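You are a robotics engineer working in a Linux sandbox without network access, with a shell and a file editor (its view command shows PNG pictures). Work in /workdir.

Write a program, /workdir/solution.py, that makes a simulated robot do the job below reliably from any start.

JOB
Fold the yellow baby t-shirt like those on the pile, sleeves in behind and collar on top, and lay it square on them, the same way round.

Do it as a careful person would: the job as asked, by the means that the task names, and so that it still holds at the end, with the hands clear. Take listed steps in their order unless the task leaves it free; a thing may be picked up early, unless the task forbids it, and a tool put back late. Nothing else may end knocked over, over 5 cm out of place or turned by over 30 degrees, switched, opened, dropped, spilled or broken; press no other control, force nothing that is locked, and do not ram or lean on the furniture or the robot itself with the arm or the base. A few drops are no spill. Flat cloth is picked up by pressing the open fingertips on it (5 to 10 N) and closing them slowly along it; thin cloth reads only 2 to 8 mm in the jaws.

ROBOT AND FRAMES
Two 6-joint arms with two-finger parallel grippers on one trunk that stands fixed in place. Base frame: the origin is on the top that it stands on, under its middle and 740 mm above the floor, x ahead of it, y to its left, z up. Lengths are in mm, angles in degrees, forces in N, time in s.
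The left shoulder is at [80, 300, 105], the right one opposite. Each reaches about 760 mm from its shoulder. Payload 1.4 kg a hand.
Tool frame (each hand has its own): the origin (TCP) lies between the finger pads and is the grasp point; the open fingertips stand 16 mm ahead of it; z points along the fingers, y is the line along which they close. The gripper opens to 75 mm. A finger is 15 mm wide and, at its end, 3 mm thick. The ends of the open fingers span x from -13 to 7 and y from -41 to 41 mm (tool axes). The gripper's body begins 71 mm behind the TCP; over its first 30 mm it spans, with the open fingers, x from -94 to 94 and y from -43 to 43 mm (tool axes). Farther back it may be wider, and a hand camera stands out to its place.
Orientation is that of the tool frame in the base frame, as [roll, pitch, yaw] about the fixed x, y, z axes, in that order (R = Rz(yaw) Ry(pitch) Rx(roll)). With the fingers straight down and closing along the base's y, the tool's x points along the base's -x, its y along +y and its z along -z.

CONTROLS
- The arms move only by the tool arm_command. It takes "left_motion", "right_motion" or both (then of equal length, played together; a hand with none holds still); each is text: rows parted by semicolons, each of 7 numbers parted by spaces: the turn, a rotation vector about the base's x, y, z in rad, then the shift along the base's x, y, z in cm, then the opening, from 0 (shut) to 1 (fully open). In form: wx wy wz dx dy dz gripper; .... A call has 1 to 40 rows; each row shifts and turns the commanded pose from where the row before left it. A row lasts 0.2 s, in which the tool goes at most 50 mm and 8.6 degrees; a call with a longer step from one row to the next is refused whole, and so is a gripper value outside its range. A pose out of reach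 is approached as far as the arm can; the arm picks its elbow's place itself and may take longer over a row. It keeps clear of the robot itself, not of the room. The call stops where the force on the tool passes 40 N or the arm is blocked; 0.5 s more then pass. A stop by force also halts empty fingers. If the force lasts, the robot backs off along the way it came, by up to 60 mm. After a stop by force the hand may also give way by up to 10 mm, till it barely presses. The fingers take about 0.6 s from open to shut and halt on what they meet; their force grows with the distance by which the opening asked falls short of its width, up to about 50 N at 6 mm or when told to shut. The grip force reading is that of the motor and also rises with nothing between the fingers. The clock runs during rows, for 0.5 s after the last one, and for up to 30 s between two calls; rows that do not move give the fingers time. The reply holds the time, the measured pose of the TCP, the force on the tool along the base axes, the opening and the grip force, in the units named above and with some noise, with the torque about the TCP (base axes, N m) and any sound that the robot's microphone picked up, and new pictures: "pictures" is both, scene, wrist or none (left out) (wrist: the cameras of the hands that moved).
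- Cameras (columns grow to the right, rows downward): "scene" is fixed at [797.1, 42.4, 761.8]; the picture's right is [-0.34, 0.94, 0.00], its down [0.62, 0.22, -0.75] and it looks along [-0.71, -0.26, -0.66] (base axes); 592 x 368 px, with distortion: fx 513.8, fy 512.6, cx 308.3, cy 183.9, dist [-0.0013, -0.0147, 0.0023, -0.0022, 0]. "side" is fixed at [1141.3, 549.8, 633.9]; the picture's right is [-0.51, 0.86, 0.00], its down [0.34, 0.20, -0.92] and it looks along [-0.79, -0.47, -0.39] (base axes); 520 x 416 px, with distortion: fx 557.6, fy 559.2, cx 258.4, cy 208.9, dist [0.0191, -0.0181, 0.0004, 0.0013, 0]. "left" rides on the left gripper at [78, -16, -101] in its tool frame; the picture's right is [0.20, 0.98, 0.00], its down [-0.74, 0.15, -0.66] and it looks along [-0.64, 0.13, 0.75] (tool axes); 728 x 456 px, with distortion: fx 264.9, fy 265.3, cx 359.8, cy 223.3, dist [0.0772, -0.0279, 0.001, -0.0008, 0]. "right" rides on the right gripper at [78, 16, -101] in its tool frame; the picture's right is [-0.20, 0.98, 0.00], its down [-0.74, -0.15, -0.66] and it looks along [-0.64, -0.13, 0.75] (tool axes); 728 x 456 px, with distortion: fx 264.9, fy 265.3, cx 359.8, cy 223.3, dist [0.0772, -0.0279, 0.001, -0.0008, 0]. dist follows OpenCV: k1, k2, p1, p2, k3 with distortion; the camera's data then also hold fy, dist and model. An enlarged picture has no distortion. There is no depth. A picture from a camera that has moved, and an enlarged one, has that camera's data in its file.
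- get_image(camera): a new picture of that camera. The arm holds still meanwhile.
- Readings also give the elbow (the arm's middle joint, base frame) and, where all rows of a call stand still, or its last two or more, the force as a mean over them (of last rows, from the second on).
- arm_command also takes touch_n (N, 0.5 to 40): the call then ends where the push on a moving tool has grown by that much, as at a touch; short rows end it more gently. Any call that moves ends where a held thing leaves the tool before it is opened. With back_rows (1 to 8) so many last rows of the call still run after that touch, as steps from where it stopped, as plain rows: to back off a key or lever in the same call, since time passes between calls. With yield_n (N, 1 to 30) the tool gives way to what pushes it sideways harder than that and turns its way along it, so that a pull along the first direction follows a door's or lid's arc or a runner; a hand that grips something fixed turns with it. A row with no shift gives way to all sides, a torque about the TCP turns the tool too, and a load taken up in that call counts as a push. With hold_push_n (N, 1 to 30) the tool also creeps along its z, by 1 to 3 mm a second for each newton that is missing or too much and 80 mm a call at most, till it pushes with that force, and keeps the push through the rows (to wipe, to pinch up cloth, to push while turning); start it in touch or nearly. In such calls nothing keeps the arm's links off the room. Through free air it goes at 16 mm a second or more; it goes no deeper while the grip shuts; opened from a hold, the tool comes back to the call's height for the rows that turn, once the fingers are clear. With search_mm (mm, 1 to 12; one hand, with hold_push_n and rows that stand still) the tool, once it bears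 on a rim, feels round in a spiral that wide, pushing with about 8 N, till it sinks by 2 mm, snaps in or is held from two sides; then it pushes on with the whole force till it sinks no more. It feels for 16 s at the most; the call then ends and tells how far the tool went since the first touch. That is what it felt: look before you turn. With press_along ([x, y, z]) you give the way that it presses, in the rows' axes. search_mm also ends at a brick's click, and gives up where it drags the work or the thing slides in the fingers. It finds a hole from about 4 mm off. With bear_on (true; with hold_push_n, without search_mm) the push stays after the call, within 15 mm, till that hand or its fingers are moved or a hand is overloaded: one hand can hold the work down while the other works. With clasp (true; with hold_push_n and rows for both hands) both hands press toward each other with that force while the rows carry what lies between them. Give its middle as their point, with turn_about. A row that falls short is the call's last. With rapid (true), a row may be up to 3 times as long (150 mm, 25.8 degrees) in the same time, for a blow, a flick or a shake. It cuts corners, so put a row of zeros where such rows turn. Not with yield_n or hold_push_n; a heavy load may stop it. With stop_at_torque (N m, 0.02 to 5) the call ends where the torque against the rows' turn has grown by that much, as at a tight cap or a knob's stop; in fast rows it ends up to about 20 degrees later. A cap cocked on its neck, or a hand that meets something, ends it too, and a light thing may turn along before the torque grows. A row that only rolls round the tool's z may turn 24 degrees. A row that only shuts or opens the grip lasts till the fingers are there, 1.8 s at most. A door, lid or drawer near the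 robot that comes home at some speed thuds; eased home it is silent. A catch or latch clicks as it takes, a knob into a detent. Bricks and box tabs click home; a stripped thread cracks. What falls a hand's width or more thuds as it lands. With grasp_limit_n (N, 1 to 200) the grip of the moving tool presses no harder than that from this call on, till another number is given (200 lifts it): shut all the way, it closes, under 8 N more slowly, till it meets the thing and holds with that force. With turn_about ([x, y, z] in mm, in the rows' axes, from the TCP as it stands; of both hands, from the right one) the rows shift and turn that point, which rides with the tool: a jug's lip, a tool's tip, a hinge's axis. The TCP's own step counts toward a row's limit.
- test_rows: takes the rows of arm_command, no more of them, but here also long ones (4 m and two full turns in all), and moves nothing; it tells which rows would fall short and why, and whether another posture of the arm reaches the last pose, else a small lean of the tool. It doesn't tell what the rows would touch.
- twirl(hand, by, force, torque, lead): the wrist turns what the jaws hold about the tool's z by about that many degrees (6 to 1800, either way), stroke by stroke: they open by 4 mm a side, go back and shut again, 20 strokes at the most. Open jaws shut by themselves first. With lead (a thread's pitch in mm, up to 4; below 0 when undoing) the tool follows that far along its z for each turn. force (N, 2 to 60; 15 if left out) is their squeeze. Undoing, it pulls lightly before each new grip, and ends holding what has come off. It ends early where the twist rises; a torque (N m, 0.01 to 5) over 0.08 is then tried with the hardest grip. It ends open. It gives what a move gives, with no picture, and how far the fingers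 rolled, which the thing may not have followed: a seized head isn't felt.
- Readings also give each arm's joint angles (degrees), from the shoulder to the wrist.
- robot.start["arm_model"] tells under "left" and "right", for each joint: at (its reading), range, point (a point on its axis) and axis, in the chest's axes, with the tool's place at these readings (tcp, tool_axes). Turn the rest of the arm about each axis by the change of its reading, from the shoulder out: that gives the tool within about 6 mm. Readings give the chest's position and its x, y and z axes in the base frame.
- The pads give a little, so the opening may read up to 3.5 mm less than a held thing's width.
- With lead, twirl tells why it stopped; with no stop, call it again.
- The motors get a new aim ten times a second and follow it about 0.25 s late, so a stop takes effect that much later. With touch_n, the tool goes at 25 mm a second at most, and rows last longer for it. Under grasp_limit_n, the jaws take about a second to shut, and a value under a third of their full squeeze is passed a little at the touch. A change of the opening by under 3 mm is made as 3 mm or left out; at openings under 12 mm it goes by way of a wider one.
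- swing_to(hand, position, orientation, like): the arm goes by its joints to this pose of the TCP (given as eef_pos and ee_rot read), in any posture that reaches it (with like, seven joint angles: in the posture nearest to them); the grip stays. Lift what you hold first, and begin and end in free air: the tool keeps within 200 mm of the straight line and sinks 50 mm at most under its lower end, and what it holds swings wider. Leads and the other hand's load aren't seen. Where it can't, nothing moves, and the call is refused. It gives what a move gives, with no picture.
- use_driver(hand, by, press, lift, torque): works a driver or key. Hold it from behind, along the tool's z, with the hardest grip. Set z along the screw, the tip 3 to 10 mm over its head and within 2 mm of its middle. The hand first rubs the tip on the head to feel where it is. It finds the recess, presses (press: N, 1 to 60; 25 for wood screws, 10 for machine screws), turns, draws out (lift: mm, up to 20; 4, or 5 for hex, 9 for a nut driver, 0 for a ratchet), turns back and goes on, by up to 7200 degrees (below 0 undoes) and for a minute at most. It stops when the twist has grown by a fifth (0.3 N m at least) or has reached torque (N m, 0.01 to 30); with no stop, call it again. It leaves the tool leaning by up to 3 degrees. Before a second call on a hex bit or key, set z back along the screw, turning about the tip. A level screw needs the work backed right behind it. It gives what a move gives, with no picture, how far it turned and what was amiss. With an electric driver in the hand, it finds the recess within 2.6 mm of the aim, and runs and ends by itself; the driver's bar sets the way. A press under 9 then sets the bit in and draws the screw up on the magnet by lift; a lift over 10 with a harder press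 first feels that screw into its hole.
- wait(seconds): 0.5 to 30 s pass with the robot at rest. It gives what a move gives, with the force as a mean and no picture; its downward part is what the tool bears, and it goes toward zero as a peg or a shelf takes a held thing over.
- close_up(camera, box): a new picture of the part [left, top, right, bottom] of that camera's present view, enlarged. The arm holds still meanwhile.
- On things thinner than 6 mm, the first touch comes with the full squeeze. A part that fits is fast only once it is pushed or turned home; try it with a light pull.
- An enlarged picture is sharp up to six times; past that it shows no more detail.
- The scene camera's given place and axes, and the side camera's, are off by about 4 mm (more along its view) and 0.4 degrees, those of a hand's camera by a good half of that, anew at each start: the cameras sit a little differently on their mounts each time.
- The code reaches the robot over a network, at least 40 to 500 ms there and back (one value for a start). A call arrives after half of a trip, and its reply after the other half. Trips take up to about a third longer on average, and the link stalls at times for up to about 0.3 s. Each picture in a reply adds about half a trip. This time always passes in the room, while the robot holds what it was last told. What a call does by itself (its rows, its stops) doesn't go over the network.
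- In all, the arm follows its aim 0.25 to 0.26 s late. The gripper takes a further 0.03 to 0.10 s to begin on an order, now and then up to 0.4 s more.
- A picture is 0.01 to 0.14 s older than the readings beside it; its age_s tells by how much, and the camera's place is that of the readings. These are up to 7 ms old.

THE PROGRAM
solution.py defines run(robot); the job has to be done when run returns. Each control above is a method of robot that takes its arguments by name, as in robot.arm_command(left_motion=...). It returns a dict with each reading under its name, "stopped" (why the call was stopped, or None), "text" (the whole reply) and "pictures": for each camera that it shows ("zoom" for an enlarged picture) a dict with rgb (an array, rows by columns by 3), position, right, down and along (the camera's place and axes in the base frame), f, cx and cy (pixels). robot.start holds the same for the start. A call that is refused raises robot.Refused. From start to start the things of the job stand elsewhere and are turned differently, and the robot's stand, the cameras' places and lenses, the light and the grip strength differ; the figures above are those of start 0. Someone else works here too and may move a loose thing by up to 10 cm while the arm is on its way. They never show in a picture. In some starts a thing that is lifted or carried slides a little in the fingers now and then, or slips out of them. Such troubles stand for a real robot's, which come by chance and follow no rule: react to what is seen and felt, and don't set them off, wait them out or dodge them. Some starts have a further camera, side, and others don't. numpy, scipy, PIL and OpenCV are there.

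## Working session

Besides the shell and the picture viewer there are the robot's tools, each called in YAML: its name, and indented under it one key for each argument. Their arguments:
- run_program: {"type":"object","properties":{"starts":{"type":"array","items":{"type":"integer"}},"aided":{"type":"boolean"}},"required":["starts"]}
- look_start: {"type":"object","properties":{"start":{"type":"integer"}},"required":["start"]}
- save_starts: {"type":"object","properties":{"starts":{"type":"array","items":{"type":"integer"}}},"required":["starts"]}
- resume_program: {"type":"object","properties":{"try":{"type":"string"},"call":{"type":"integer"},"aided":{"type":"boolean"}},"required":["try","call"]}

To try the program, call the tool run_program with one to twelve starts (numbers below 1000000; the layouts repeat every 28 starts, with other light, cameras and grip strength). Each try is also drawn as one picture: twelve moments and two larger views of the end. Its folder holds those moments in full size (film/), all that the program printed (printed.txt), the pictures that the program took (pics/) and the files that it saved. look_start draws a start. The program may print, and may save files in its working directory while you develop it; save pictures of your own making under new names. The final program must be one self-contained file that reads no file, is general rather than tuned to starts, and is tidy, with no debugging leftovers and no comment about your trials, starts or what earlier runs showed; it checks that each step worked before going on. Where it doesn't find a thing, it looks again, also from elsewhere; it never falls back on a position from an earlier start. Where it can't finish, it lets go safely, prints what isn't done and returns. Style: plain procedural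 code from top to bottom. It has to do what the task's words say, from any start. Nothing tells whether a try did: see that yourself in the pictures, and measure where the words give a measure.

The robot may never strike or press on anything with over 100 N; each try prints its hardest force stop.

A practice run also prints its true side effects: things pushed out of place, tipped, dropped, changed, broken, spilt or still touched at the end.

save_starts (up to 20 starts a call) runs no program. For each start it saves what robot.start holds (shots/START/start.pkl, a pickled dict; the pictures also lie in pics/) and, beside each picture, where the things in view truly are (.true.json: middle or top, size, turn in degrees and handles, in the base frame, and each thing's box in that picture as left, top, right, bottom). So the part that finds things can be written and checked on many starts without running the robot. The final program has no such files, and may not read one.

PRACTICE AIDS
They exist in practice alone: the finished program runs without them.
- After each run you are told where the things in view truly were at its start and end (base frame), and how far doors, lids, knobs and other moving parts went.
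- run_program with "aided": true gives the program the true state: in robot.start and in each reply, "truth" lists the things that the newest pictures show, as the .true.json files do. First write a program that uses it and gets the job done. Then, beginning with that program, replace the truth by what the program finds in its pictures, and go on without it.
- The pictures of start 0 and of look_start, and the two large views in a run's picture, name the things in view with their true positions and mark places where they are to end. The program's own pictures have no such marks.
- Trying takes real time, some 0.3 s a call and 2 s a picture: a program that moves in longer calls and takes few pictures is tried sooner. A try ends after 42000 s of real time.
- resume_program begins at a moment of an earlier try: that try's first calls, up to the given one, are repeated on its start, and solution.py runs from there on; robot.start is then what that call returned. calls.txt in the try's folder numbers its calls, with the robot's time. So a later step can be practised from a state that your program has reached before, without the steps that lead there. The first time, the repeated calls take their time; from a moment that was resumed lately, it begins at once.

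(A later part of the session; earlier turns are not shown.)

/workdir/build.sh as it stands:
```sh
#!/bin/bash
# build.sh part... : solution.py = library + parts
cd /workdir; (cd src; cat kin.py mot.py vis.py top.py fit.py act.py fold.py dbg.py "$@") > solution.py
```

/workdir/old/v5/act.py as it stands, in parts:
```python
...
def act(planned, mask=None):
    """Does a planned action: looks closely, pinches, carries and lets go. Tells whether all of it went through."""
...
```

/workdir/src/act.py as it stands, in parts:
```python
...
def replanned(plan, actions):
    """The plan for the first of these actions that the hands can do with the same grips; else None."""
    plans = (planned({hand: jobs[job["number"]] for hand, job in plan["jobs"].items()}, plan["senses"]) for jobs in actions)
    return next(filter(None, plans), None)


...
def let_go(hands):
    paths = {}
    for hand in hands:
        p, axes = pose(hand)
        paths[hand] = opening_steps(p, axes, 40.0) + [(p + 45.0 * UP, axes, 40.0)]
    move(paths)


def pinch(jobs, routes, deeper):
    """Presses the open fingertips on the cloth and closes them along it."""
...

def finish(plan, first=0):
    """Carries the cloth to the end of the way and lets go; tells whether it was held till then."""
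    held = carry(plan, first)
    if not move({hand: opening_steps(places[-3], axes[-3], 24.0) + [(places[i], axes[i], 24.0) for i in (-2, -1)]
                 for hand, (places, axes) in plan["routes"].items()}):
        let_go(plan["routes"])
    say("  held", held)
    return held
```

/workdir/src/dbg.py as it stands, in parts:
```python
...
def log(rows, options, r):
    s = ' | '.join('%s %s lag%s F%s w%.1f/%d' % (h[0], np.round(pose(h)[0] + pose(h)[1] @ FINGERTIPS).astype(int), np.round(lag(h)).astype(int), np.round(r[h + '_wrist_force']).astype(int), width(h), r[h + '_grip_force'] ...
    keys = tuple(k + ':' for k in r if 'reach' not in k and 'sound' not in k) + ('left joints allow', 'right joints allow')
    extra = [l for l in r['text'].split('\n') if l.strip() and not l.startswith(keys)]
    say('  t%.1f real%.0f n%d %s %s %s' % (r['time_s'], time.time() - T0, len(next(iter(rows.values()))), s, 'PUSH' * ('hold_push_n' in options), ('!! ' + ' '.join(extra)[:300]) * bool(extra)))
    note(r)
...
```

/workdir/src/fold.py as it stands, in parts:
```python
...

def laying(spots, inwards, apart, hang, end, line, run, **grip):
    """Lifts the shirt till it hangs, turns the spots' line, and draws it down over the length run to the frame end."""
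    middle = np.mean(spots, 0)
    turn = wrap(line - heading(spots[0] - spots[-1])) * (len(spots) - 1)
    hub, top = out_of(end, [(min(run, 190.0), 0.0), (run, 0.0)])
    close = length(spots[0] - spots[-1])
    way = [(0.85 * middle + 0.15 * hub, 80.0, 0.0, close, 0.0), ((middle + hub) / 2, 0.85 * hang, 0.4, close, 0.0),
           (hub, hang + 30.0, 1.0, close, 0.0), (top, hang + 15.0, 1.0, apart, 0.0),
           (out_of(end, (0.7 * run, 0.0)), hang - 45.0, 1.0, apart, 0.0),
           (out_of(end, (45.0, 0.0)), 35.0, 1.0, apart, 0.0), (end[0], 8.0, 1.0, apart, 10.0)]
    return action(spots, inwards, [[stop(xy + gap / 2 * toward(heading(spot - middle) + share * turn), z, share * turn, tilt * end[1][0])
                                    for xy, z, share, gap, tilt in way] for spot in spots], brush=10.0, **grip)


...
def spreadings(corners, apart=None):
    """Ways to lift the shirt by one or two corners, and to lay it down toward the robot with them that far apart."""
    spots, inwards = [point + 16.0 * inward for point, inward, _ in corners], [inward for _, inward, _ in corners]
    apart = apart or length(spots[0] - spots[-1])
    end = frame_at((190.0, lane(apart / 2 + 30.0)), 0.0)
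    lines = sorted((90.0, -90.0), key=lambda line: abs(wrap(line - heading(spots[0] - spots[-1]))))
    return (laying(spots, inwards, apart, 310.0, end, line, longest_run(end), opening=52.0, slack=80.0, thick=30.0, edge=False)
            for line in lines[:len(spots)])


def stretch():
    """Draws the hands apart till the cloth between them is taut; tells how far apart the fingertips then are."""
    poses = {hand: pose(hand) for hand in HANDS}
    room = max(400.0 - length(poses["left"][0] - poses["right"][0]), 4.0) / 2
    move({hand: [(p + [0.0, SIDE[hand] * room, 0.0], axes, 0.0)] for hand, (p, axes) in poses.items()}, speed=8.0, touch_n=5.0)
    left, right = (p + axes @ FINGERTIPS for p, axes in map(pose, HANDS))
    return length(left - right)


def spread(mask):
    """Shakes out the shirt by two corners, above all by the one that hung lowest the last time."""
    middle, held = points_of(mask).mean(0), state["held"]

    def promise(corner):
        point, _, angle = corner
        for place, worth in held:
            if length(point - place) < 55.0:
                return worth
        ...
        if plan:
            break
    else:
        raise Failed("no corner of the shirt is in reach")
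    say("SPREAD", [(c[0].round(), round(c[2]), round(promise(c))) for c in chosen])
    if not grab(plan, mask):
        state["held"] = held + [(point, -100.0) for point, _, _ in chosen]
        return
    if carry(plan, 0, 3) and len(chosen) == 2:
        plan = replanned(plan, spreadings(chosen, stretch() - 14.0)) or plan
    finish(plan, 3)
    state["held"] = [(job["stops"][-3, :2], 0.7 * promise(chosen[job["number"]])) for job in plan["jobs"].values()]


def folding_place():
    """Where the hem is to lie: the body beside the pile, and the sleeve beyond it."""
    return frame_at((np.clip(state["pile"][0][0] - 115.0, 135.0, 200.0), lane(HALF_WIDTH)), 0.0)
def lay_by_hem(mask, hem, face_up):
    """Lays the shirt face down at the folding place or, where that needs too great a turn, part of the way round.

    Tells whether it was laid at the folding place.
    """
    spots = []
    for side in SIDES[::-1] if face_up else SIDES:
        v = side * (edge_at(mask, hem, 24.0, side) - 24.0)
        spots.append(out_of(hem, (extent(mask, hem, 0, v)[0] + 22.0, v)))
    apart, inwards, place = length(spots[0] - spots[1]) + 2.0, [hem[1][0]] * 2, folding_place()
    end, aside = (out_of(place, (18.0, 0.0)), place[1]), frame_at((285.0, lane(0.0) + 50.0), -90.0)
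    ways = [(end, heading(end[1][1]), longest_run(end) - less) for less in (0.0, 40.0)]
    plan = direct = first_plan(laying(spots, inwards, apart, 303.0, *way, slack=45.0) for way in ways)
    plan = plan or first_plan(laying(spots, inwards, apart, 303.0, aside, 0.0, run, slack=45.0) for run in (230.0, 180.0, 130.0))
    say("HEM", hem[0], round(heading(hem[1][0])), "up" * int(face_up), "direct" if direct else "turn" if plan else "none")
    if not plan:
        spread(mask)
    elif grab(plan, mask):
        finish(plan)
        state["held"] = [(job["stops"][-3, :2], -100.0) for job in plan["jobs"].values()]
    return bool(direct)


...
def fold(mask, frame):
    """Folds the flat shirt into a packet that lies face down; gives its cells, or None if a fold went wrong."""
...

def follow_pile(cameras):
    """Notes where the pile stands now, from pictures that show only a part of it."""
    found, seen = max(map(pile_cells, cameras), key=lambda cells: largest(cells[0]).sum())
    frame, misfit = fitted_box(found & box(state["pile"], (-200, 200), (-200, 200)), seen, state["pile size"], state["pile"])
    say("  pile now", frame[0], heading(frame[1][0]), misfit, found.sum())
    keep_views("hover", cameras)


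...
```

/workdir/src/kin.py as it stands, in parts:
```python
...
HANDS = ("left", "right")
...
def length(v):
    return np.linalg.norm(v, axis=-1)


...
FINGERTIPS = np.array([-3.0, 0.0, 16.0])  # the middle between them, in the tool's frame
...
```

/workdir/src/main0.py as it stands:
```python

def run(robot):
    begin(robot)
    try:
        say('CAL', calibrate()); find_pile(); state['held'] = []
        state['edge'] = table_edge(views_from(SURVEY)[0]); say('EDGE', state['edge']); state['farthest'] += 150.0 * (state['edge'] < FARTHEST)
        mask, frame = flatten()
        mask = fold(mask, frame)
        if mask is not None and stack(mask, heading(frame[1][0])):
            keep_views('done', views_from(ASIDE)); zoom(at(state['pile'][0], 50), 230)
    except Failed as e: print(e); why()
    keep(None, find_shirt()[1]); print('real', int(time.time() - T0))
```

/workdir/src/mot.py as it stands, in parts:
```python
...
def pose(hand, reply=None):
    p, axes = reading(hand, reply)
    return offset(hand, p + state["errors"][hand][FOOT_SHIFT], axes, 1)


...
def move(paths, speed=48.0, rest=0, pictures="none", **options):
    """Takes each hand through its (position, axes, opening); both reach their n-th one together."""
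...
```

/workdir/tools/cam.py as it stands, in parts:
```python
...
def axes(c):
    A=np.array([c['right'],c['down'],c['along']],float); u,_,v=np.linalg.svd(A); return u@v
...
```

```bash
cd /workdir; grep -n "touch_n" -B6 -A6 runs/008_start6/solution.py | head -60; grep -h -i "touch\|stretch\|push on" runs/008_start*/log.txt | cut -c1-260 | head -20
```

```text
578-    def carry(stations, **options):
579-        poses = [both(*station) for station in stations]
580-        return move({hand: [station[hand] for station in poses] for hand in HANDS}, **options)
581-
582-    top = np.array([380.0, -115.0, 370.0])
583-    carry([(at(middle, 90.0), 0.0, apart), ((at(middle, 150.0) + top) / 2, 0.5, apart - 10), (top, 1.0, apart - 10)], speed=60.0)
584:    carry([(top, 1.0, 430.0)], speed=8.0, touch_n=6.0)
585-    apart = np.linalg.norm(pose("left")[0] - pose("right")[0])
586-    say("span", apart)
587-    if state["variant"]["shake"]:
588-        shake(HANDS)
589-    truth("side", "hanging by two")
590-    drop = 320.0 if apart < 330.0 else 240.0
  t80.4 real2027 n8 l [378  70 362] err[0 0 0] F[-3  1 -4] w3.8 | r [ 372 -304  372] err[0 0 0] F[2 0 4] w3.8 {'touch_n': 6.0} stopped in row 7 (left hand): the force on the tool changed by as much as was asked; the commanded pose now lies on the row's line, a
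  t112.3 real2887 n14 l [380  17 363] err[0 0 0] F[-2  1 -4] w4.2 | r [ 382 -254  377] err[0 0 0] F[-1  1 -2] w4.5 {'touch_n': 6.0} stopped in row 6 (left hand): the force on the tool changed by as much as was asked; the commanded pose now lies on the row's li
  t142.5 real4254 n40 l [273 -24 156] err[0 0 0] F[ 1 -2  1] w4.5 | r [ 278 -225  153] err[0 0 0] F[0 1 2] w5.9 {'touch_n': 6.0} stopped in row 14 (right hand): the force on the tool changed by as much as was asked; the commanded pose now lies on the row's lin
  t98.6 real2803 n10 l [380  35 376] err[0 0 0] F[-1  1 -4] w5.6 | r [ 373 -269  371] err[0 0 0] F[2 0 3] w6.8 {'touch_n': 6.0} stopped in row 4 (left hand): the force on the tool changed by as much as was asked; the commanded pose now lies on the row's line, 
  t132.8 real4072 n8 l [379  69 376] err[0 0 0] F[-2  1 -4] w4.8 | r [ 372 -301  365] err[0 0 0] F[-2  0 -3] w6.0 {'touch_n': 6.0} stopped in row 7 (left hand): the force on the tool changed by as much as was asked; the commanded pose now lies on the row's lin
  t172.2 real5287 n6 l [379  77 376] err[0 0 0] F[-2  0 -4] w3.4 | r [ 369 -315  369] err[0 0 0] F[1 1 2] w4.4 {'touch_n': 6.0} stopped in row 6 (left hand): the force on the tool changed by as much as was asked; the commanded pose now lies on the row's line, 
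  t96.2 real2705 n10 l [376  49 378] err[0 0 0] F[-1  0 -1] w3.6 | r [ 383 -279  369] err[0 0 0] F[-2  2 -4] w6.2 {'touch_n': 6.0} stopped in row 6 (left hand): the force on the tool changed by as much as was asked; the commanded pose now lies on the row's lin
  t130.8 real3656 n15 l [377  18 382] err[0 0 0] F[-2  0 -4] w1.7 | r [ 384 -252  364] err[0 0 0] F[ 0  2 -1] w5.6 {'touch_n': 6.0} stopped in row 8 (left hand): the force on the tool changed by as much as was asked; the commanded pose now lies on the row's li
  t164.4 real4416 n15 l [381  91 398] err[ 5 -8 22] F[0 0 1] w0.0 | r [ 379 -332  363] err[-2 -4 -3] F[1 2 2] w2.8 {'touch_n': 6.0}  
  t86.8 real2848 n14 l [367  46 326] err[0 0 0] F[-3  2 -4] w0.9 | r [ 381 -278  354] err[0 0 0] F[-2  0 -3] w6.4 {'touch_n': 6.0} stopped in row 9 (left hand): the force on the tool changed by as much as was asked; the commanded pose now lies on the row's lin
  t105.0 real3153 n21 l [288 -10 291] err[0 0 0] F[ 0 -1  1] w0.0 | r [ 282 -224  295] err[0 0 0] F[-1  1 -1] w0.0 {'touch_n': 6.0}  
  t129.9 real3918 n24 l [336  42 270] err[0 0 0] F[ 0 -2  0] w4.6 | r [ 334 -286  317] err[0 0 0] F[-2  1 -3] w4.3 {'touch_n': 6.0}  
  t97.1 real3166 n9 l [380  74 372] err[0 0 0] F[ 1 -1  1] w3.1 | r [ 376 -307  369] err[0 0 0] F[1 0 3] w3.6 {'touch_n': 6.0} stopped in row 9 (left hand): the force on the tool changed by as much as was asked; the commanded pose now lies on the row's line, a
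  t129.1 real4153 n14 l [382  26 369] err[0 0 0] F[-2  1 -4] w2.7 | r [ 384 -260  371] err[0 0 0] F[-1  1  0] w2.9 {'touch_n': 6.0} stopped in row 7 (left hand): the force on the tool changed by as much as was asked; the commanded pose now lies on the row's li
  t161.8 real5003 n15 l [382  18 370] err[0 0 0] F[-2  0 -4] w4.9 | r [ 382 -253  375] err[0 0 0] F[0 2 1] w3.6 {'touch_n': 6.0} stopped in row 7 (left hand): the force on the tool changed by as much as was asked; the commanded pose now lies on the row's line,
  t78.3 real1816 n12 l [380  37 366] err[0 0 0] F[-2  1 -4] w2.9 | r [ 388 -273  365] err[0 0 0] F[-1  1 -3] w4.2 {'touch_n': 6.0} stopped in row 7 (left hand): the force on the tool changed by as much as was asked; the commanded pose now lies on the row's lin
  t110.4 real2979 n12 l [384  40 372] err[0 0 0] F[-2  0 -4] w2.1 | r [ 385 -267  359] err[0 0 0] F[0 1 0] w7.3 {'touch_n': 6.0} stopped in row 8 (left hand): the force on the tool changed by as much as was asked; the commanded pose now lies on the row's line,
  t141.6 real4404 n12 l [379  28 370] err[0 0 0] F[-2  2 -4] w2.5 | r [ 381 -259  362] err[0 0 0] F[2 0 3] w9.0 {'touch_n': 6.0} stopped in row 5 (left hand): the force on the tool changed by as much as was asked; the commanded pose now lies on the row's line,
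  t70.7 real2141 n9 l [377  55 373] err[0 0 0] F[ 1 -3  1] w3.5 | r [ 376 -292  380] err[0 0 0] F[1 1 3] w4.2 {'touch_n': 6.0} stopped in row 7 (left hand): the force on the tool changed by as much as was asked; the commanded pose now lies on the row's line, a
  t98.7 real2992 n10 l [375  75 375] err[0 0 0] F[-2  0 -4] w1.5 | r [ 378 -316  376] err[0 0 0] F[-1  1 -2] w4.8 {'touch_n': 6.0} stopped in row 10 (left hand): the force on the tool changed by as much as was asked; the commanded pose now lies on the row's li
```

```bash
cd /workdir; python3 - <<'E'
s=open('src/fold.py').read()
s=s.replace("def laying(spots, inwards, apart, hang, end, line, run, **grip):","def laying(spots, inwards, wide, apart, hang, end, line, run, **grip):")
s=s.replace("(hub, hang + 30.0, 1.0, close, 0.0), (top,","(hub, hang + 30.0, 1.0, close, 0.0), (hub, hang + 30.0, 1.0, wide, 0.0), (top,")
s=s.replace('''    apart = apart or length(spots[0] - spots[-1])
''','''    wide, apart = np.array([apart or 420.0, apart or 300.0]) * (len(spots) - 1)
''')
s=s.replace("laying(spots, inwards, apart, 310.0","laying(spots, inwards, wide, apart, 310.0").replace("laying(spots, inwards, apart, 303.0","laying(spots, inwards, apart, apart, 303.0")
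a=s.index('def stretch'); b=s.index('def spread(')
s=s[:a]+'''def span():
    left, right = (p + axes @ FINGERTIPS for p, axes in map(pose, HANDS))
    return length(left - right)


'''+s[b:]
s=s.replace('''    if carry(plan, 0, 3) and len(chosen) == 2:
        plan = replanned(plan, spreadings(chosen, stretch() - 14.0)) or plan
    finish(plan, 3)
''','''    if carry(plan, 0, 3) and len(chosen) == 2:
        move(paths_of(plan, stops_of(plan, 3, 4)), speed=8.0, touch_n=6.0)
        plan = replanned(plan, spreadings(chosen, span() - 14.0))
    if not plan:
        let_go(HANDS)
        return
    finish(plan, 4)
''')
open('src/fold.py','w').write(s)
s=open('src/act.py').read()
a=s.index('def follow'); b=s.index('def finish')
s=s[:a]+'''def stops_of(plan, first, last):
    """The numbers of the stops that lead from one stop of the action's way to another; 0 is the pinch."""
    marks = next(iter(plan["jobs"].values()))["marks"]
    return list(range(marks[first] + 1, marks[last] + 1))


def paths_of(plan, numbers):
    return {hand: [(places[i], axes[i], 0.0) for i in numbers] for hand, (places, axes) in plan["routes"].items()}


def carry(plan, first=0, last=-1):
    """Carries the cloth along a part of the way, also if some of it slips out; tells whether all hands still hold it."""
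    routes, numbers = plan["routes"], stops_of(plan, first, last)
    for attempt in range(4):
        if not numbers or move(paths_of(plan, numbers)):
            return all(map(holds, routes))
        nearest = np.argmin(sum(length(places[numbers] - pose(hand)[0]) for hand, (places, _) in routes.items()))
        numbers = numbers[nearest + 1:]
    return False


'''+s[b:]
open('src/act.py','w').write(s)
E
grep -n "def spreadings" -A10 src/fold.py; ./build.sh main0.py;  python3 tools/mock.py 6 3 10
```

```text
58:def spreadings(corners, apart=None):
59-    """Ways to lift the shirt by one or two corners, and to lay it down toward the robot with them that far apart."""
60-    spots, inwards = [point + 16.0 * inward for point, inward, _ in corners], [inward for _, inward, _ in corners]
61-    wide, apart = np.array([apart or 420.0, apart or 300.0]) * (len(spots) - 1)
62-    end = frame_at((190.0, lane(apart / 2 + 30.0)), 0.0)
63-    lines = sorted((90.0, -90.0), key=lambda line: abs(wrap(line - heading(spots[0] - spots[-1]))))
64-    return (laying(spots, inwards, wide, apart, 310.0, end, line, longest_run(end), opening=52.0, slack=80.0, thick=30.0, edge=False)
65-            for line in lines[:len(spots)])
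66-
67-
68-def span():
real 17
mock 6 t 160 held 69 calls 56
real 33
mock 3 t 157 held 68 calls 56
real 51
mock 10 t 158 held 69 calls 56
```

run_program:
  starts: [3,10]
  aided: true

```text
start 3: the program ran to its end; ended at 287 s after 104 calls; force stops 6, the hardest at 58 N; side effects: none; picture: runs/047_start3/film.png
truly, at the start (base frame, mm): baby t-shirt middle [311.0, -202.0, 28.0], its own corners (two of the hem, then the upper outer ends) [[334.0, -182.0, 1.0], [304.0, -158.0, 1.0], [252.0, -223.0, 1.0], [377.0, -127.0, 24.0]], the middle of its top edge [369.0, -258.0, 8.0], 25% lying open; folded baby t-shirt middle [320.0, 184.0, 30.0], turned 92.0 degrees; folded baby t-shirt middle [323.0, 181.0, 10.0], turned 89.0 degrees
truly, at the end (base frame, mm): baby t-shirt middle [294.0, -60.0, 6.0], its own corners (two of the hem, then the upper outer ends) [[142.0, 77.0, 6.0], [350.0, 98.0, 2.0], [481.0, -74.0, 2.0], [195.0, -192.0, 21.0]], the middle of its top edge [343.0, -199.0, 4.0], 82% lying open; folded baby t-shirt middle [322.0, 179.0, 30.0], turned 92.0 degrees
the shirt does not come to lie flat
real 1461

start 10: the program ran to its end; ended at 301 s after 102 calls; force stops 0; side effects: none; picture: runs/047_start10/film.png
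truly, at the start (base frame, mm): baby t-shirt middle [198.0, -125.0, 28.0], its own corners (two of the hem, then the upper outer ends) [[227.0, -113.0, 1.0], [205.0, -81.0, 1.0], [137.0, -127.0, 1.0], [284.0, -73.0, 24.0]], the middle of its top edge [238.0, -196.0, 8.0], 25% lying open; folded baby t-shirt middle [223.0, 217.0, 30.0], turned 90.0 degrees; folded baby t-shirt middle [226.0, 215.0, 10.0], turned 88.0 degrees
truly, at the end (base frame, mm): baby t-shirt middle [258.0, -93.0, 9.0], its own corners (two of the hem, then the upper outer ends) [[400.0, 18.0, 5.0], [191.0, -7.0, 2.0], [142.0, -136.0, 1.0], [427.0, -183.0, 1.0]], the middle of its top edge [219.0, -221.0, 9.0], 67% lying open
the shirt does not come to lie flat
real 1850
```

```bash
cd /workdir; cat > tools/sv.py <<'E'
import sys,glob,cv2,numpy as np
# sv.py cols scale run... : montage of the kept top views
n,k=int(sys.argv[1]),float(sys.argv[2]); T=[]
for r in sys.argv[3:]:
    for f in sorted(glob.glob('/workdir/runs/%s%s*.png'%(r,'' if '/' in r else '/top'))):
        im=cv2.resize(cv2.imread(f),None,fx=k,fy=k,interpolation=cv2.INTER_AREA); p=f.split('/')
        cv2.putText(im,p[-2].split('start')[1]+' '+p[-1][3:-4],(3,14),0,0.5,(255,255,255),1); T.append(im)
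while len(T)%n: T.append(0*T[0])
cv2.imwrite('/workdir/view/a.png',np.vstack([np.hstack(T[i:i+n]) for i in range(0,len(T),n)]))
E
cat > tools/lg.sh <<'E'
#!/bin/bash
for r in "$@"; do for d in /workdir/runs/$r; do echo "== $(basename $d)"; grep -v '^  gone\|^calibrated\|held True' $d/log.txt | grep -v '^  t[0-9][^!]*$' | grep -v 'changed by as much' | sed 's/ \[\[\[.*//; s/array//g' | cut -c1-${W:-200}; done; done
E
python3 tools/sv.py 6 0.5 '047_*'; tools/lg.sh '047_*'
```

```text
== 047_start10
CAL True
PILE [228. 218.] -179.65 [158. 148.]
EDGE 418.0
SPREAD [(([282., -68.]), 105, 121), (([  81., -131.]), 102, 117)]
KEPT top02_spread t 39.3 area 21022 cost 33
SPREAD [(([ 295., -145.]), 118, 106), (([182., 106.]), 66, 85)]
KEPT top03_spread t 66.9 area 32468 cost 19
SPREAD [(([ 159., -184.]), 102, 74), (([272.,  23.]), 102, 95)]
KEPT top04_spread t 94.0 area 29148 cost 33
SPREAD [(([ 247., -177.]), 89, 78), (([183.,  59.]), 118, 66)]
KEPT top05_spread t 118.1 area 26985 cost 19
SPREAD [(([ 141., -176.]), 98, 55), (([364.,  50.]), 93, 193)]
KEPT top06_spread t 142.4 area 44209 cost 29
SPREAD [(([333., -52.]), 98, 159), (([193., 100.]), 54, 135)]
KEPT top07_spread t 166.7 area 35018 cost 20
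SPREAD [(([ 334., -208.]), 106, 155), (([187.,  79.]), 74, 94)]
KEPT top08_spread t 191.6 area 60421 cost 19
SPREAD [(([ 198., -327.]), 42, 108), (([ 354., -209.]), 101, 177)]
KEPT top09_spread t 219.8 area 44323 cost 29
  flat? [ 236. -205.] 78 widths [227. 219. 216. 271.] short [23. 26. 29. 35. 31.] sleeves [140. 156.]
HEM [ 241. -205.] 86  none
SPREAD [(([424., -65.]), 79, 263), (([153.,  77.]), 98, 124)]
KEPT top10_spread t 244.2 area 68824 cost 28
  flat? [350. -93.] 178 widths [238. 242. 267. 320.] short [120. 138. 127. 140. 123.] sleeves [164. 199.]
HEM [349. -98.] 179  turn
KEPT top11_lay_by_hem t 276.8 area 51770 cost 25
WHY ['right', 'left'] (-1.0, -1.0) 363 [ 5.  2. -3.  1.  5.  7.  5.  6.  5.  5.  5.  5.  5.  8. 14. 20. 23. 10.  5.  6.] [ 3  7  7  7 15  3  3  3  3  3  3  3  6  3  3  3  7  7  7  7]
WHY ['right', 'left'] (1.0, 1.0) 26 [ 5.  5.  6.  5.  6.  5.  5.  6.  5.  6.  5. 13. 20. 29. 28. 16. 10.  9.] [ 3 16  7  7 16  3  3  3  3  3 16 13  3  3  7  7  7  7]
WHY ['left', 'right'] (1.0, 1.0) 1093 [  5.   2. -10.   3.   5.   6.   5.   5.   5.   5.   5.   5.   5.   6.   6.  13.  11.  10.   8.   5.   5.] [35 35 35 35 35 40 13  3 13 13 13 13  6  6  3 40 40 40 
WHY ['left', 'right'] (1.0, -1.0) 1778 [  5.   1. -12.   2.   5.   5.   5.   5.   5.   5.   6.   5.   5.   6.   5.  14.  10.   7.   6.   5.   5.] [35 35 35 35 35 40 13  3  3  3  3  6  6  6 13 13 35 35
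WHY ['left', 'right'] (-1.0, 1.0) 2961 [  4.  -1. -20.  -1.   5.   6.   5.   5.   5.   5.   5.   5.   5.   6.   6.   5.   5.   5.   5.   5.   5.] [44 44 35  5 44 45 13 13 13 13 13 13 16 13 13  5  5  5
WHY ['left', 'right'] (-1.0, -1.0) 2047 [  1.   0. -12.  -0.   5.   7.   5.   5.   5.   5.   5.   9.   5.   5.   5.   5.   5.   5.   5.   5.   5.] [44  8 35  5  8 13 13 13 13 13 13 13  5  5  5  5  5  
WHY ['left', 'right'] (1.0, 1.0) 1963 [ 5.  2. -9.  3.  5.  6.  5.  5.  5.  5.  5.  5.  8. 16. 15. 14.  9.  5.  6.] [35 35 35 40 35 40 13 13  3 13 13  6 13 13 40 41 17 17  8]
WHY ['left', 'right'] (1.0, -1.0) 1792 [  5.   2. -12.   2.   5.   5.   5.   5.   5.   5.   5.   5.   6.   8.   6.   6.   6.   5.   6.] [35 35 35 35 35 40 13  3  3 13 13 16 13 35 35 35 35 17 35]
WHY ['left', 'right'] (-1.0, 1.0) 1616 [  5.   2. -11.   0.   5.   5.   5.   5.   5.   5.   5.   5.   8.   5.   5.   5.   5.   5.   6.] [ 5  5 35  8  5 42  3 13 13 13 13  6  5  5  5  5  5 17 17]
WHY ['left', 'right'] (-1.0, -1.0) 1984 [  4.   1. -11.  -0.   5.  10.   5.   5.   5.   5.   5.   5.   6.   5.   5.   5.   5.   5.   5.] [ 8  8  8  5  5 35 13 13 13 13 13 16 13  5  5  5  5 17 17]
WHY ['left', 'right'] (1.0, 1.0) 4969 [  5.   0.  -9.   1.   5.   5.   5.   5.   5.   5.   5.   5.   5.   3. -25.   5.   5.   5.   5.   5.   5.   5.] [35 35 34 40 35 40 40 13 41 41 13 13 13 13 13 13 1
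WHY ['left', 'right'] (1.0, -1.0) 1642 [  5.   3. -12.   3.   5.   5.   5.   5.   5.   5.   5.   5.   5.   5.   5.   6.   6.   6.   6.   5.   5.   5.] [35 35 35 35 35 41 40 13 13  6 39  6  5 13 13 13 
WHY ['left', 'right'] (-1.0, 1.0) 6026 [  1.  -2. -21.  -1.   2.   5.   7.   5.   5.   5.   5.   5.   4.   4. -24.   5.   6.   7.   6.   6.   6.   6.] [35 44 35  5 44 45 13 13 13 13 13 13 13 13 13 13 
WHY ['left', 'right'] (-1.0, -1.0) 2345 [  5.   0. -11.  -0.   4.   5.  10.   5.   5.   5.   5.   5.   5.   5.   5.   6.   5.   5.   5.   5.   5.   5.] [ 8  8 35  5 44 44 42 13 13 13 13 13  5  5 13  6
WHY ['left', 'right'] (1.0, 1.0) 1129 [  5.   2. -10.   4.   5.   5.   5.   5.   5.   5.   5.   5.   5.   5.   5.   5.   5.   5.   5.   5.   5.   5.] [35 35 35 35 35 40 40  6  6  6 13 13  5 13 13 15 1
WHY ['left', 'right'] (1.0, -1.0) 1787 [  5.   2. -13.   2.   5.   5.   7.   5.   5.   5.   5.   5.   5.   5.   5.   5.   5.   5.   5.   5.   5.   5.] [35 35 35 35 35 41 39 13 13 13 13 13  5 13 13  5 
WHY ['left', 'right'] (-1.0, 1.0) 3457 [  3.  -1. -20.  -1.   3.   5.   8.   5.   6.   5.   5.   5.   5.   5.   5.   5.   5.   7.   7.   6.   6.   6.] [44 44 35  5 35 44 13 13 13 39 13 13 13 13 13 13 
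WHY ['left', 'right'] (-1.0, -1.0) 2312 [  5.   0. -11.   0.   4.   7.   6.   5.   5.   5.   5.   5.   5.   5.   5.   6.   5.   5.   5.   5.   5.   5.] [ 8  8 35  8 44 44 42 13 13 13 13 13  5 13 13  6
WHY ['left', 'right'] (1.0, 1.0) 1949 [ 5.  2. -9.  3.  5.  5.  5.  5.  5.  5.  5.  5.  5.  5.  5.  5.  5.  5.  5.  5.  5.  5.] [35 35 34 40 35 40 40 13 13 13  6  6  5  6 13 15 15 15 15 15 15 15]
WHY ['left', 'right'] (1.0, -1.0) 1743 [  5.   2. -12.   2.   5.   5.   6.   5.   5.   5.   5.   5.   5.   5.   5.   5.   5.   5.   5.   5.   5.   6.] [35 35 35 35 35 40 40 13 13  6 39  6 13 13 13 39 
WHY ['left', 'right'] (-1.0, 1.0) 3382 [  4.  -1. -20.  -0.   4.   5.   7.   5.   5.   5.   5.   5.   5.   5.   5.   6.   5.   5.   7.   6.   6.   6.] [44 44 35  5 44 44 13 13  3 13 13 13  5 13 13 13 
WHY ['left', 'right'] (-1.0, -1.0) 2345 [  5.   0. -11.  -0.   4.   7.  10.   5.   5.   5.   5.   5.   5.   5.   5.   5.   6.   5.   5.   5.   5.   5.] [44  8 35  5 44 44 13 13 13 13 13 13  5 13 13 39
WHY ['right', 'left'] (1.0, 1.0) 81 [ 5. 12. 11. 15.  5.  6.  5.  6.  5.  5.  6.  5.  7.  5.  5.  5.  5.  5.  5.] [ 3  3 18 18  3  3 13 13 13 13  3  6 15 15 15 15 15  7  7]
WHY ['right', 'left'] (1.0, -1.0) 30 [ 5. 13. 21. 19.  6.  6.  5.  6.  5.  5.  6.  5.  9. 13. 18. 22.  8.  5.  6.] [ 3  3  3  3  3  3  3 13 16  3  3 16  3  3  3 17 17  7  7]
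WHY ['right', 'left'] (-1.0, 1.0) 67 [ 5. 10. 15. 16.  5.  5.  5.  5.  5.  5.  6.  5.  5.  5.  5.  5.  5.  5.  9.] [ 3  3 18  3  3  3 13 13 15 13 15 15 15 15 15 15 15  7 15]
WHY ['right', 'left'] (-1.0, -1.0) 28 [ 5. 10. 18. 16.  5.  6.  5.  5.  5.  5.  8.  5. 11. 15. 20. 16.  8.  5.  8.] [ 3  3  3  3  3  3  3 13 16  3 16 16  3  3  3  7  7  7  7]
WHY ['right', 'left'] (-1.0, -1.0) 28 [ 5.  9. 18. 15.  5.  5.  5.  5.  5.  5.  5.  9. 13. 18. 16.  8.  5.  8.] [ 3  3  3  3  3  3 13 13 16  3  6  3  3  3  7 17  7  7]
WHY ['right', 'left'] (1.0, 1.0) 109 [ 6.  6.  6.  8. 10.  7.  5.  5.  5.  5.  5.  5.  5.  5.  5.  5.  5.  5.  5.] [40 40 40 40 40  3  3  3  3 15  3 16 15 15 15 15 15 15 15]
WHY ['right', 'left'] (1.0, -1.0) 27 [8. 8. 8. 6. 6. 5. 5. 5. 5. 5. 5. 5. 9. 5. 5. 5. 5. 5. 5.] [40 40 40 40 40 40 13 16  3 16  3 16  5  5  5  5 18 40 33]
WHY ['right', 'left'] (-1.0, 1.0) 110 [ 7.  7.  7.  9. 10.  6.  5.  5.  5.  5.  5.  5.  6.  5.  5.  5.  5.  5.  5.] [44 44 44 44 44  3  3  3  3 15  3 15 15 15 15 15 44 44  3]
WHY ['right', 'left'] (-1.0, -1.0) 25 [6. 6. 7. 6. 5. 5. 5. 5. 6. 5. 5. 5. 8. 6. 5. 5. 5. 5. 5.] [44 44 44 44 44 44  3  3  3 16  3 16 44 44 44 44 44 44 44]
KEPT top12_end t 300.2 area 60855 cost None
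== 047_start3
CAL True
PILE [322. 186.] -178.13 [159. 148.]
EDGE 518.0
SPREAD [(([ 334., -310.]), 73, 136), (([ 323., -105.]), 81, 136)]
KEPT top02_spread t 37.9 area 22800 cost 28
SPREAD [(([ 340., -133.]), 90, 171), (([169.,  89.]), 65, 95)]
KEPT top03_spread t 65.4 area 31530 cost 28
SPREAD [(([ 289., -210.]), 76, 130), (([168.,  77.]), 75, 66)]
KEPT top04_spread t 92.1 area 28707 cost 29
SPREAD [(([ 186., -242.]), 85, 91), (([319., -72.]), 89, 151)]
KEPT top05_spread t 117.7 area 30715 cost 34
  flat? [400. -25.] -165 widths [212. 222. 229. 239.] short [87. 91. 61. 48.  6.] sleeves [162. 145.]
HEM [398. -18.] -164  turn
KEPT top06_lay_by_hem t 144.2 area 61400 cost 43
  flat? [ 403. -135.] 178 widths [269. 261. 252. 252.] short [58. 75. 63. 61. 15.] sleeves [141. 151.]
HEM [ 401. -116.] -174  turn
KEPT top07_lay_by_hem t 167.7 area 66659 cost 24
SPREAD [(([ 447., -108.]), 113, 55), (([143.,   7.]), 104, -100)]
KEPT top08_spread t 189.9 area 61613 cost 34
SPREAD [(([ 389., -207.]), 95, 216), (([353.,  47.]), 97, 179)]
KEPT top09_spread t 216.5 area 59492 cost 25
  flat? [241.  84.] -71 widths [237. 230. 233. 292.] short [28. 24. 18. 17. 15.] sleeves [180. 157.]
HEM [247.  85.] -82  direct
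KEPT top10_lay_by_hem t 242.5 area 75375 cost 30
MISSED left right
MISSED left right
MISSED left right
  t260.8 real1401 n3 l [343 108 124] lag[0 0 0] F[-1  1 -1] w40.1/0 | r [160  70 124] lag[0 0 0] F[ 0 -1 -1] w40.3/0  !! right hand out of reach, approached as far as the arm can: row 3 (row 3: joint 
  flat? [239.  85.] -71 widths [237. 231. 233. 295.] short [25. 21. 15. 12. 11.] sleeves [181. 158.]
HEM [245.  86.] -83  direct
KEPT top11_lay_by_hem t 264.7 area 76434 cost 30
MISSED left right
MISSED left right
MISSED left right
  t282.9 real1455 n3 l [342  98 124] lag[0 0 0] F[ 0  0 -1] w39.7/0 | r [155  76 122] lag[0 0 0] F[ 0 -4 -2] w40.3/0  !! right hand out of reach, approached as far as the arm can: row 3 (row 3: joint 
WHY ['right', 'left'] (1.0, 1.0) 38 [ 5.  5.  6.  5.  5.  5.  5.  6.  5.  5.  7. 14.  5.  6.  6. 12.  9.  5.  7.  5.  5.] [ 3  7  7  7 13  3  3 13  3  3  3  6  6  6  3 15 15 15 15  7  7]
WHY ['right', 'left'] (1.0, -1.0) 34 [ 5.  5.  6.  5. 10.  5.  5.  6.  5.  6.  8. 16.  5.  6.  6. 14. 20. 19.  7.  5.  5.] [ 3  7  7  7 13  3  3 16  3  3  3 16 16  6  3  3  3  7  7  7  7]
WHY ['right', 'left'] (-1.0, 1.0) 96 [5. 4. 4. 4. 6. 6. 5. 6. 5. 5. 5. 5. 5. 6. 7. 7. 5. 5. 7. 5. 5.] [35  7  7  7 35 39  3 13  3  3  3  3  6 16  3 15 15 15 15  7  3]
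WHY ['right', 'left'] (-1.0, -1.0) 60 [ 5.  5.  5.  4.  6.  7.  5.  5.  5.  5.  5.  6.  5.  6.  9. 16. 19. 16.  8.  5.  5.] [13  7  7  7 13 13  3 16 16  3  3  3  6 16  3  3  3 35 34  7  3]
WHY ['right', 'left'] (1.0, -1.0) 27 [ 5.  5.  6.  5. 10.  6.  5.  6.  5. 12. 13.  5.  6. 14. 30. 37. 23. 12. 10.  9.] [ 3  7  7  7 13  3 13 16 16  3 16 16 16 16  3  3 17 17 17  7]
WHY ['right', 'left'] (1.0, 1.0) 103 [5. 5. 5. 7. 8. 7. 5. 6. 5. 5. 5. 5. 5. 5. 5. 5. 5. 5.] [ 3 40 40 40 40  3  3  3 15  3  5 15 15 15 15 15 15 15]
WHY ['right', 'left'] (1.0, -1.0) 43 [5. 6. 6. 5. 5. 5. 5. 5. 5. 5. 5. 5. 5. 5. 5. 5. 5. 5.] [ 3 40 40 40 40 41 13 16  3  3  3 41 41 41 18 18 39 40]
WHY ['right', 'left'] (-1.0, 1.0) 103 [ 5.  5.  5. 10.  7.  5.  5.  6.  5.  5.  5.  6.  5.  5.  5.  5.  5.  5.] [ 3 45 45 44  3  3  3  3 15  3 15 15 15 15 44 44 44 15]
WHY ['right', 'left'] (-1.0, -1.0) 46 [6. 5. 6. 6. 6. 5. 5. 5. 5. 5. 5. 8. 6. 5. 5. 5. 5. 5.] [44 44 44 44 44 44  3 16  3 44  3  3 44 44 18 18 44  3]
WHY ['right', 'left'] (1.0, 1.0) 122 [ 5. 14. 17. 19.  9.  6.  5.  5.  5.  5.  5.  6.  5.  5.  5.  5.  5.  5.] [ 3 13 40  3  3  3  3  3 15  3 16  3 15 15 15 15 15 15]
WHY ['right', 'left'] (1.0, -1.0) 30 [ 5. 14. 15. 11.  7.  5.  5.  5.  5.  5.  5.  6. 10.  9.  5.  5.  6.  5.] [13 16 40 40 13 13 13  3 16  3 16  3 32 32 18 18 32 32]
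WHY ['right', 'left'] (-1.0, 1.0) 94 [ 5.  9. 14. 16.  5.  6.  5.  6.  5.  5.  5.  6.  5.  5.  5.  5.  6.  5.] [13 13 13 13 13  3  3  3 15  3 15 15 15 15 15 15 15 15]
WHY ['right', 'left'] (-1.0, -1.0) 24 [5. 6. 6. 6. 7. 5. 5. 6. 5. 5. 5. 6. 5. 5. 5. 5. 5. 5.] [ 3 44 44 44 44 44  3  3 16  3 16  3 44 44 18 44 44  3]
WHY ['right', 'left'] (1.0, 1.0) 91 [11. 12.  5.  9. 16. 11.  5.  5.  5.  6.  7.  5.  5.  5.  5.  5.  5.  5.  5.  5.] [13 18 18 18 18 13  3  3  3  3 15 15 15 15 15 15 15 15  7  7]
WHY ['right', 'left'] (1.0, -1.0) 34 [ 9. 15.  9. 13. 13.  9.  5.  5.  5.  7. 11.  5.  7. 11. 17. 21. 23. 11.  5.  5.] [ 3 18 18 18  3  3 13 13  3  3 16 16 16  3  3  3  7  7  7  7]
WHY ['right', 'left'] (-1.0, 1.0) 91 [5. 5. 5. 6. 5. 7. 5. 5. 5. 7. 7. 5. 5. 5. 5. 5. 5. 5. 5. 5.] [ 5  5 18  5  5  3 13 13  3 15 15 15 15 15 15 15 15 15  7  7]
WHY ['right', 'left'] (-1.0, -1.0) 36 [ 5.  5.  5.  6.  5. 10.  5.  5.  5.  6.  9.  5.  6.  6. 14. 20. 21.  6.  5.  5.] [ 5  5  5  5  5  3 13 13  3 13 16 16 16  3  3  3  7  7  7  7]
WHY ['right', 'left'] (1.0, -1.0) 46 [14. 13.  5.  9. 13. 11.  5.  5.  5.  5.  5.  5.  6.  5. 11. 17. 24. 11.  5.  5.] [18 18 18 18 18  3  3 13  3 13 16 16 16  3  3  3  3  7  7  7]
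WHY ['right', 'left'] (1.0, 1.0) 25 [ 7. 18. 24. 24. 13.  9.  5.  5.  9. 17.  5.  7. 10. 17. 22. 14.  5.  5.  5.] [13 13 44 44 13 13 13  3  3  6  6  6  3  3  3  7  7  7  7]
WHY ['right', 'left'] (1.0, -1.0) 25 [ 7. 18. 27. 25. 13.  9.  5.  5.  6. 10.  5.  6.  6. 14. 21. 14.  5.  5.  5.] [13 13 13 13 13 13 13  3  3 16 16 16  3  3  3  7  7  7  7]
WHY ['right', 'left'] (-1.0, 1.0) 33 [ 5. 14. 14. 14. 11.  7.  5.  5.  5. 17.  5. 10.  8. 15. 19. 22. 10.  5.  5.] [ 3  5  5  5  3  3  3  3  3  3 16 16  3  3  3  7  7  7  3]
WHY ['right', 'left'] (-1.0, -1.0) 37 [ 5.  7.  7.  8.  9.  6.  5.  5.  5. 13.  5.  6.  9. 15. 19. 21.  9.  5.  5.] [ 3 39 39 39  5  3  3  3  3 15  6 16  3  3  3 35 18  7  3]
WHY ['right', 'left'] (1.0, -1.0) 24 [ 7. 13. 13. 13. 14. 10.  6.  5.  6.  6.  5.  6. 10. 21. 24. 25.  9.  6.  6.] [13 44 44 44 13 13  3 13  3  6 16 16  3 44 44  7 18 18  7]
WHY ['left', 'right'] (1.0, 1.0) 93 [5. 5. 5. 7. 5. 8. 5. 6. 5. 9. 9. 5. 6. 7. 5. 5. 5. 5. 7. 5.] [26 25  5  5  5 13 13 13 15 13  6  6  6  6 15 15 15 15 17 17]
WHY ['left', 'right'] (1.0, -1.0) 75 [ 5.  5.  5.  5.  5. 12.  5.  5.  5.  6.  6.  5.  7.  9. 16. 11.  7.  7.  5.  5.] [31 40 40 18 18 41 13 13 13 13 16  6  6  6 40 40 35 35 17 35]
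WHY ['left', 'right'] (-1.0, 1.0) 117 [ 5.  5.  5.  6.  5.  6.  5.  6.  5.  7.  9.  5.  7. 13.  5.  5.  5.  5.  5.  5.] [ 3 25 25 18  3  3  3  3 13  5  5  6  6  6 15 15 15 15  5  5]
WHY ['left', 'right'] (-1.0, -1.0) 30 [ 6.  6.  6.  5.  5.  7.  5.  6.  5.  6.  6.  5.  6. 13. 20. 19. 13.  9.  5.  5.] [44 18 44 44 44 44 13 13  3 13 16 16 16 13  5  5  5 17 17  5]
WHY ['left', 'right'] (1.0, 1.0) 95 [5. 5. 5. 7. 5. 9. 5. 6. 5. 8. 8. 5. 5. 7. 5. 5. 5. 5. 7. 6.] [26 25  5  5  5 13  3 13 15 13  6  6  6  6 15 15 15 15 17 17]
WHY ['left', 'right'] (1.0, -1.0) 32 [ 5.  5.  5.  5.  5. 11.  5.  5.  5.  7.  6.  5.  6.  9. 11.  9.  8.  7.  5.  5.] [ 5  5  5 18 31 18  3 13  6  6  6  6  6  6 40 40 35 35 17 35]
WHY ['left', 'right'] (-1.0, 1.0) 108 [5. 5. 5. 5. 5. 6. 5. 5. 5. 5. 8. 5. 5. 5. 5. 5. 5. 5. 5. 5.] [ 3 25 25 18  3  3  3 13 15  5  5 16 15 15 15 15 15 15  5  5]
WHY ['left', 'right'] (-1.0, -1.0) 30 [ 6.  6.  6.  5.  5.  5.  5.  5.  5.  5.  6.  5.  6. 13. 17. 16. 11.  8.  5.  5.] [44 44 44 44 44 44 13  3  3  5 16 16 16 13  5  5  5  5 17  5]
KEPT top12_end t 286.9 area 75681 cost None
```

View /workdir/view/a.png

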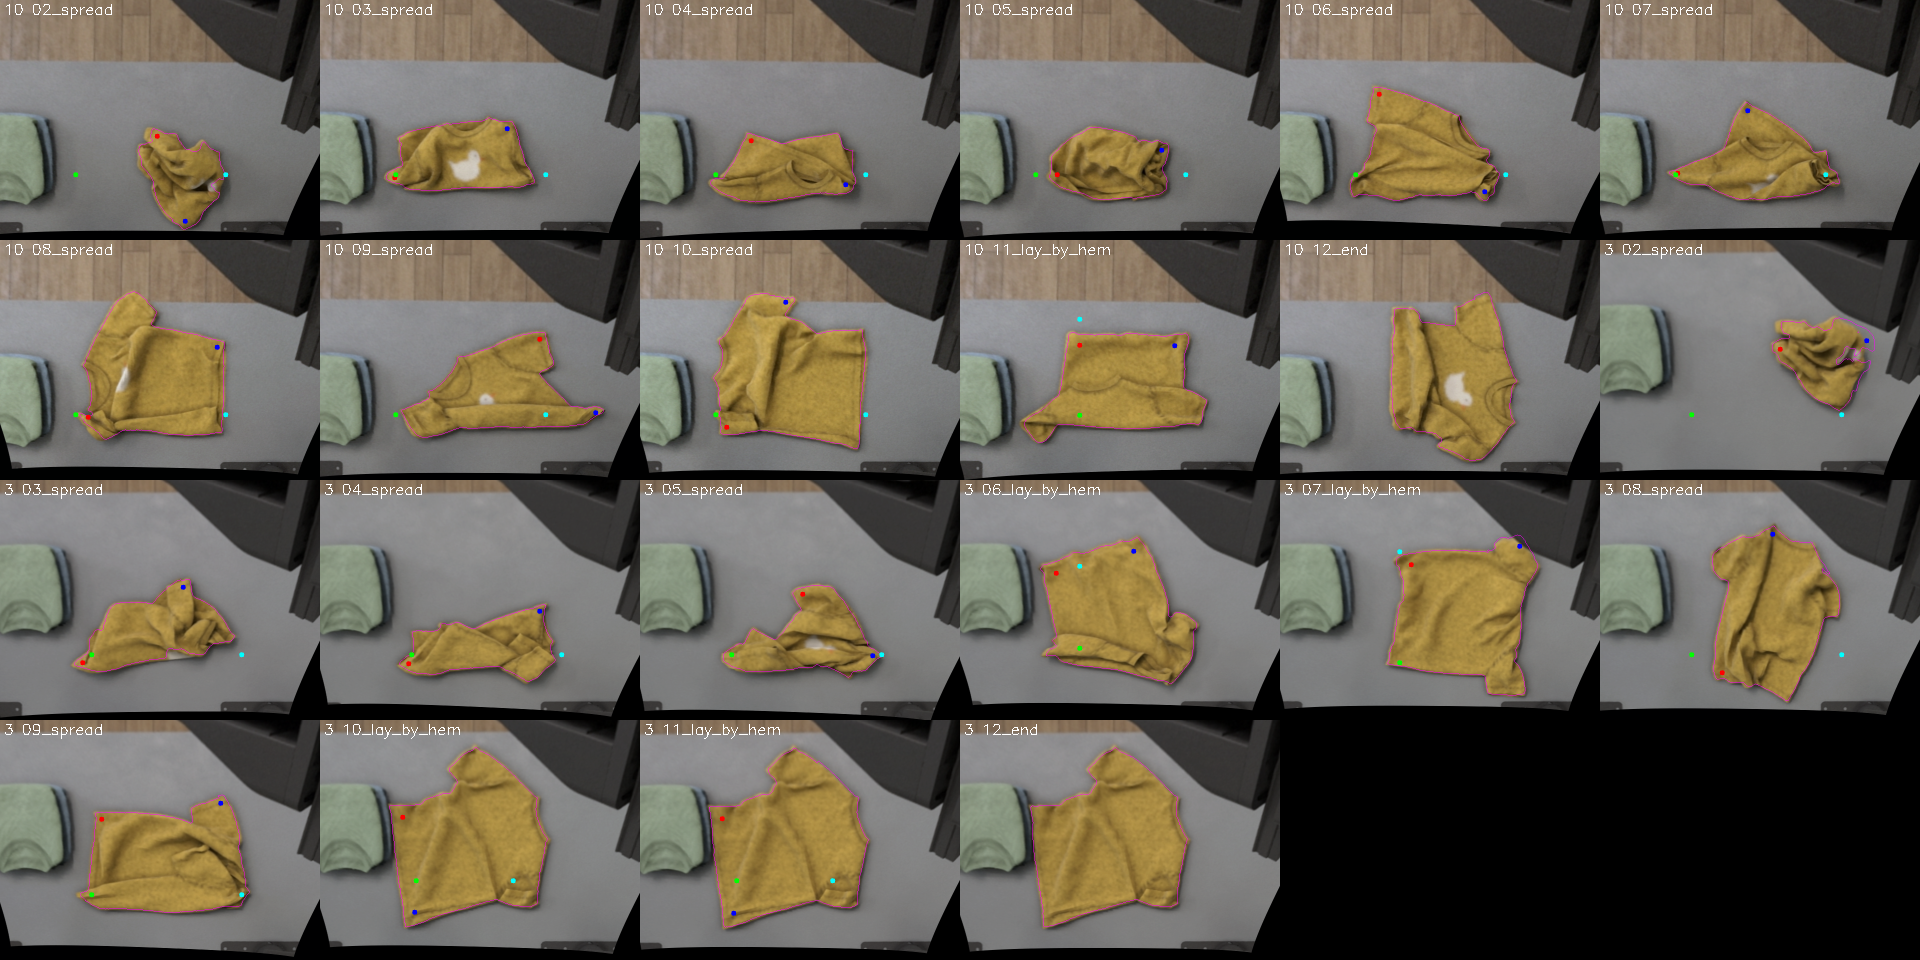

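```bash
cd /workdir; sed -i "s/grep -v '^  gone/grep -v '^WHY\\\\|^  gone/" tools/lg.sh
cat > tools/sv.py <<'E'
import sys,glob,cv2,numpy as np,re,json,os
# sv.py cols scale run... : montage of the kept top views, with true hem corners (H), sleeve tips (S) and neck (N)
n,k=int(sys.argv[1]),float(sys.argv[2]); T=[]
for r in sys.argv[3:]:
    for f in sorted(glob.glob('/workdir/runs/%s%s*.png'%(r,'' if '/' in r else '/top'))):
        im=cv2.resize(cv2.imread(f),None,fx=k,fy=k,interpolation=cv2.INTER_AREA); p=f.split('/')
        m=re.search('KEPT %s .*?(\[\[\[.*)'%p[-1][:-4],open(os.path.dirname(f)+'/log.txt').read())
        if m:
            t=json.loads(m.group(1))
            for c,l in zip(t[0]+[t[1]],'HhSsN'): cv2.putText(im,l,(int((240-c[1])*k)-5,int((540-c[0])*k)+5),0,0.5,(255,255,255),2)
        cv2.putText(im,p[-2].split('start')[1]+' '+p[-1][3:-4],(3,14),0,0.5,(255,255,255),1); T.append(im)
while len(T)%n: T.append(0*T[0])
cv2.imwrite('/workdir/view/a.png',np.vstack([np.hstack(T[i:i+n]) for i in range(0,len(T),n)]))
E
python3 tools/sv.py 4 0.7 '047_start10/top0[3-9]' '047_start3/top0[3-7]'; grep -h "changed by" runs/047_*/log.txt | cut -c1-150; sed -n 19,32p runs/047_start10/log.txt | cut -c1-160
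```

```text
SPREAD [(array([282., -68.]), 105, 121), (array([  81., -131.]), 102, 117)]
KEPT top02_spread t 39.3 area 21022 cost 33 [[[227, -113, 1], [205, -81, 1], [137, -127, 1], [284, -73, 24]], [238, -196, 8], 88]
  t44.7 real67 n16 l [266 -76  99] lag[2 1 0] F[-3  5 -2] w52.1/0 | r [ 100 -128  100] lag[-3 -2 -3] F[0 0 0] w51.8/0  
  gone right 1239 9570
  gone left 0 6125
  t46.4 real71 n2 l [266 -73  47] lag[ 1 -1 -1] F[-1  2  0] w52.1/0 | r [  97 -131   45] lag[1 0 1] F[2 0 1] w51.8/0  
  t47.6 real77 n2 l [265 -73   5] lag[ 2 -3 -2] F[0 1 1] w52.1/0 | r [  95 -133    3] lag[ 2  2 -2] F[0 0 1] w51.8/0  
  t50.1 real109 n9 l [264 -85  -3] lag[ 3  7 -5] F[-1  4 10] w5.0/22 | r [  96 -128   -2] lag[ 2 -2 -5] F[-1 -2  8] w5.6/21 PUSH 
  t54.0 real166 n15 l [376  26 333] lag[4 1 9] F[ 1  0 -1] w4.2/49 | r [ 381 -152  352] lag[-1  0 -5] F[-1  0 -4] w4.8/50  
  t57.4 real227 n16 l [379  73 341] lag[0 0 0] F[-2  0 -4] w4.2/50 | r [ 377 -197  346] lag[0 0 0] F[-2  0 -4] w4.5/49  
  t61.2 real290 n14 l [195  83   6] lag[-5 -4  5] F[ 2 -1  3] w3.9/49 | r [ 192 -181    8] lag[-2  3  0] F[1 0 1] w4.5/49  
  t62.8 real308 n4 l [182  75  62] lag[-12   4   4] F[ 0  0 -1] w24.1/0 | r [ 176 -176   61] lag[-6 -2  3] F[ 1 -1  0] w23.5/0  
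  held True
  t66.9 real319 n17 l [366  18 428] lag[-4 -6  4] F[-2  1 -1] w0.0/38 | r [ 347 -163  386] lag[-2  4  2] F[-1  0 -2] w0.0/38  /workdir/tools/sv.py:7: SyntaxWarning: invalid escape sequence '\['
  m=re.search('KEPT %s .*?(\[\[\[.*)'%p[-1][:-4],open(os.path.dirname(f)+'/log.txt').read())
```

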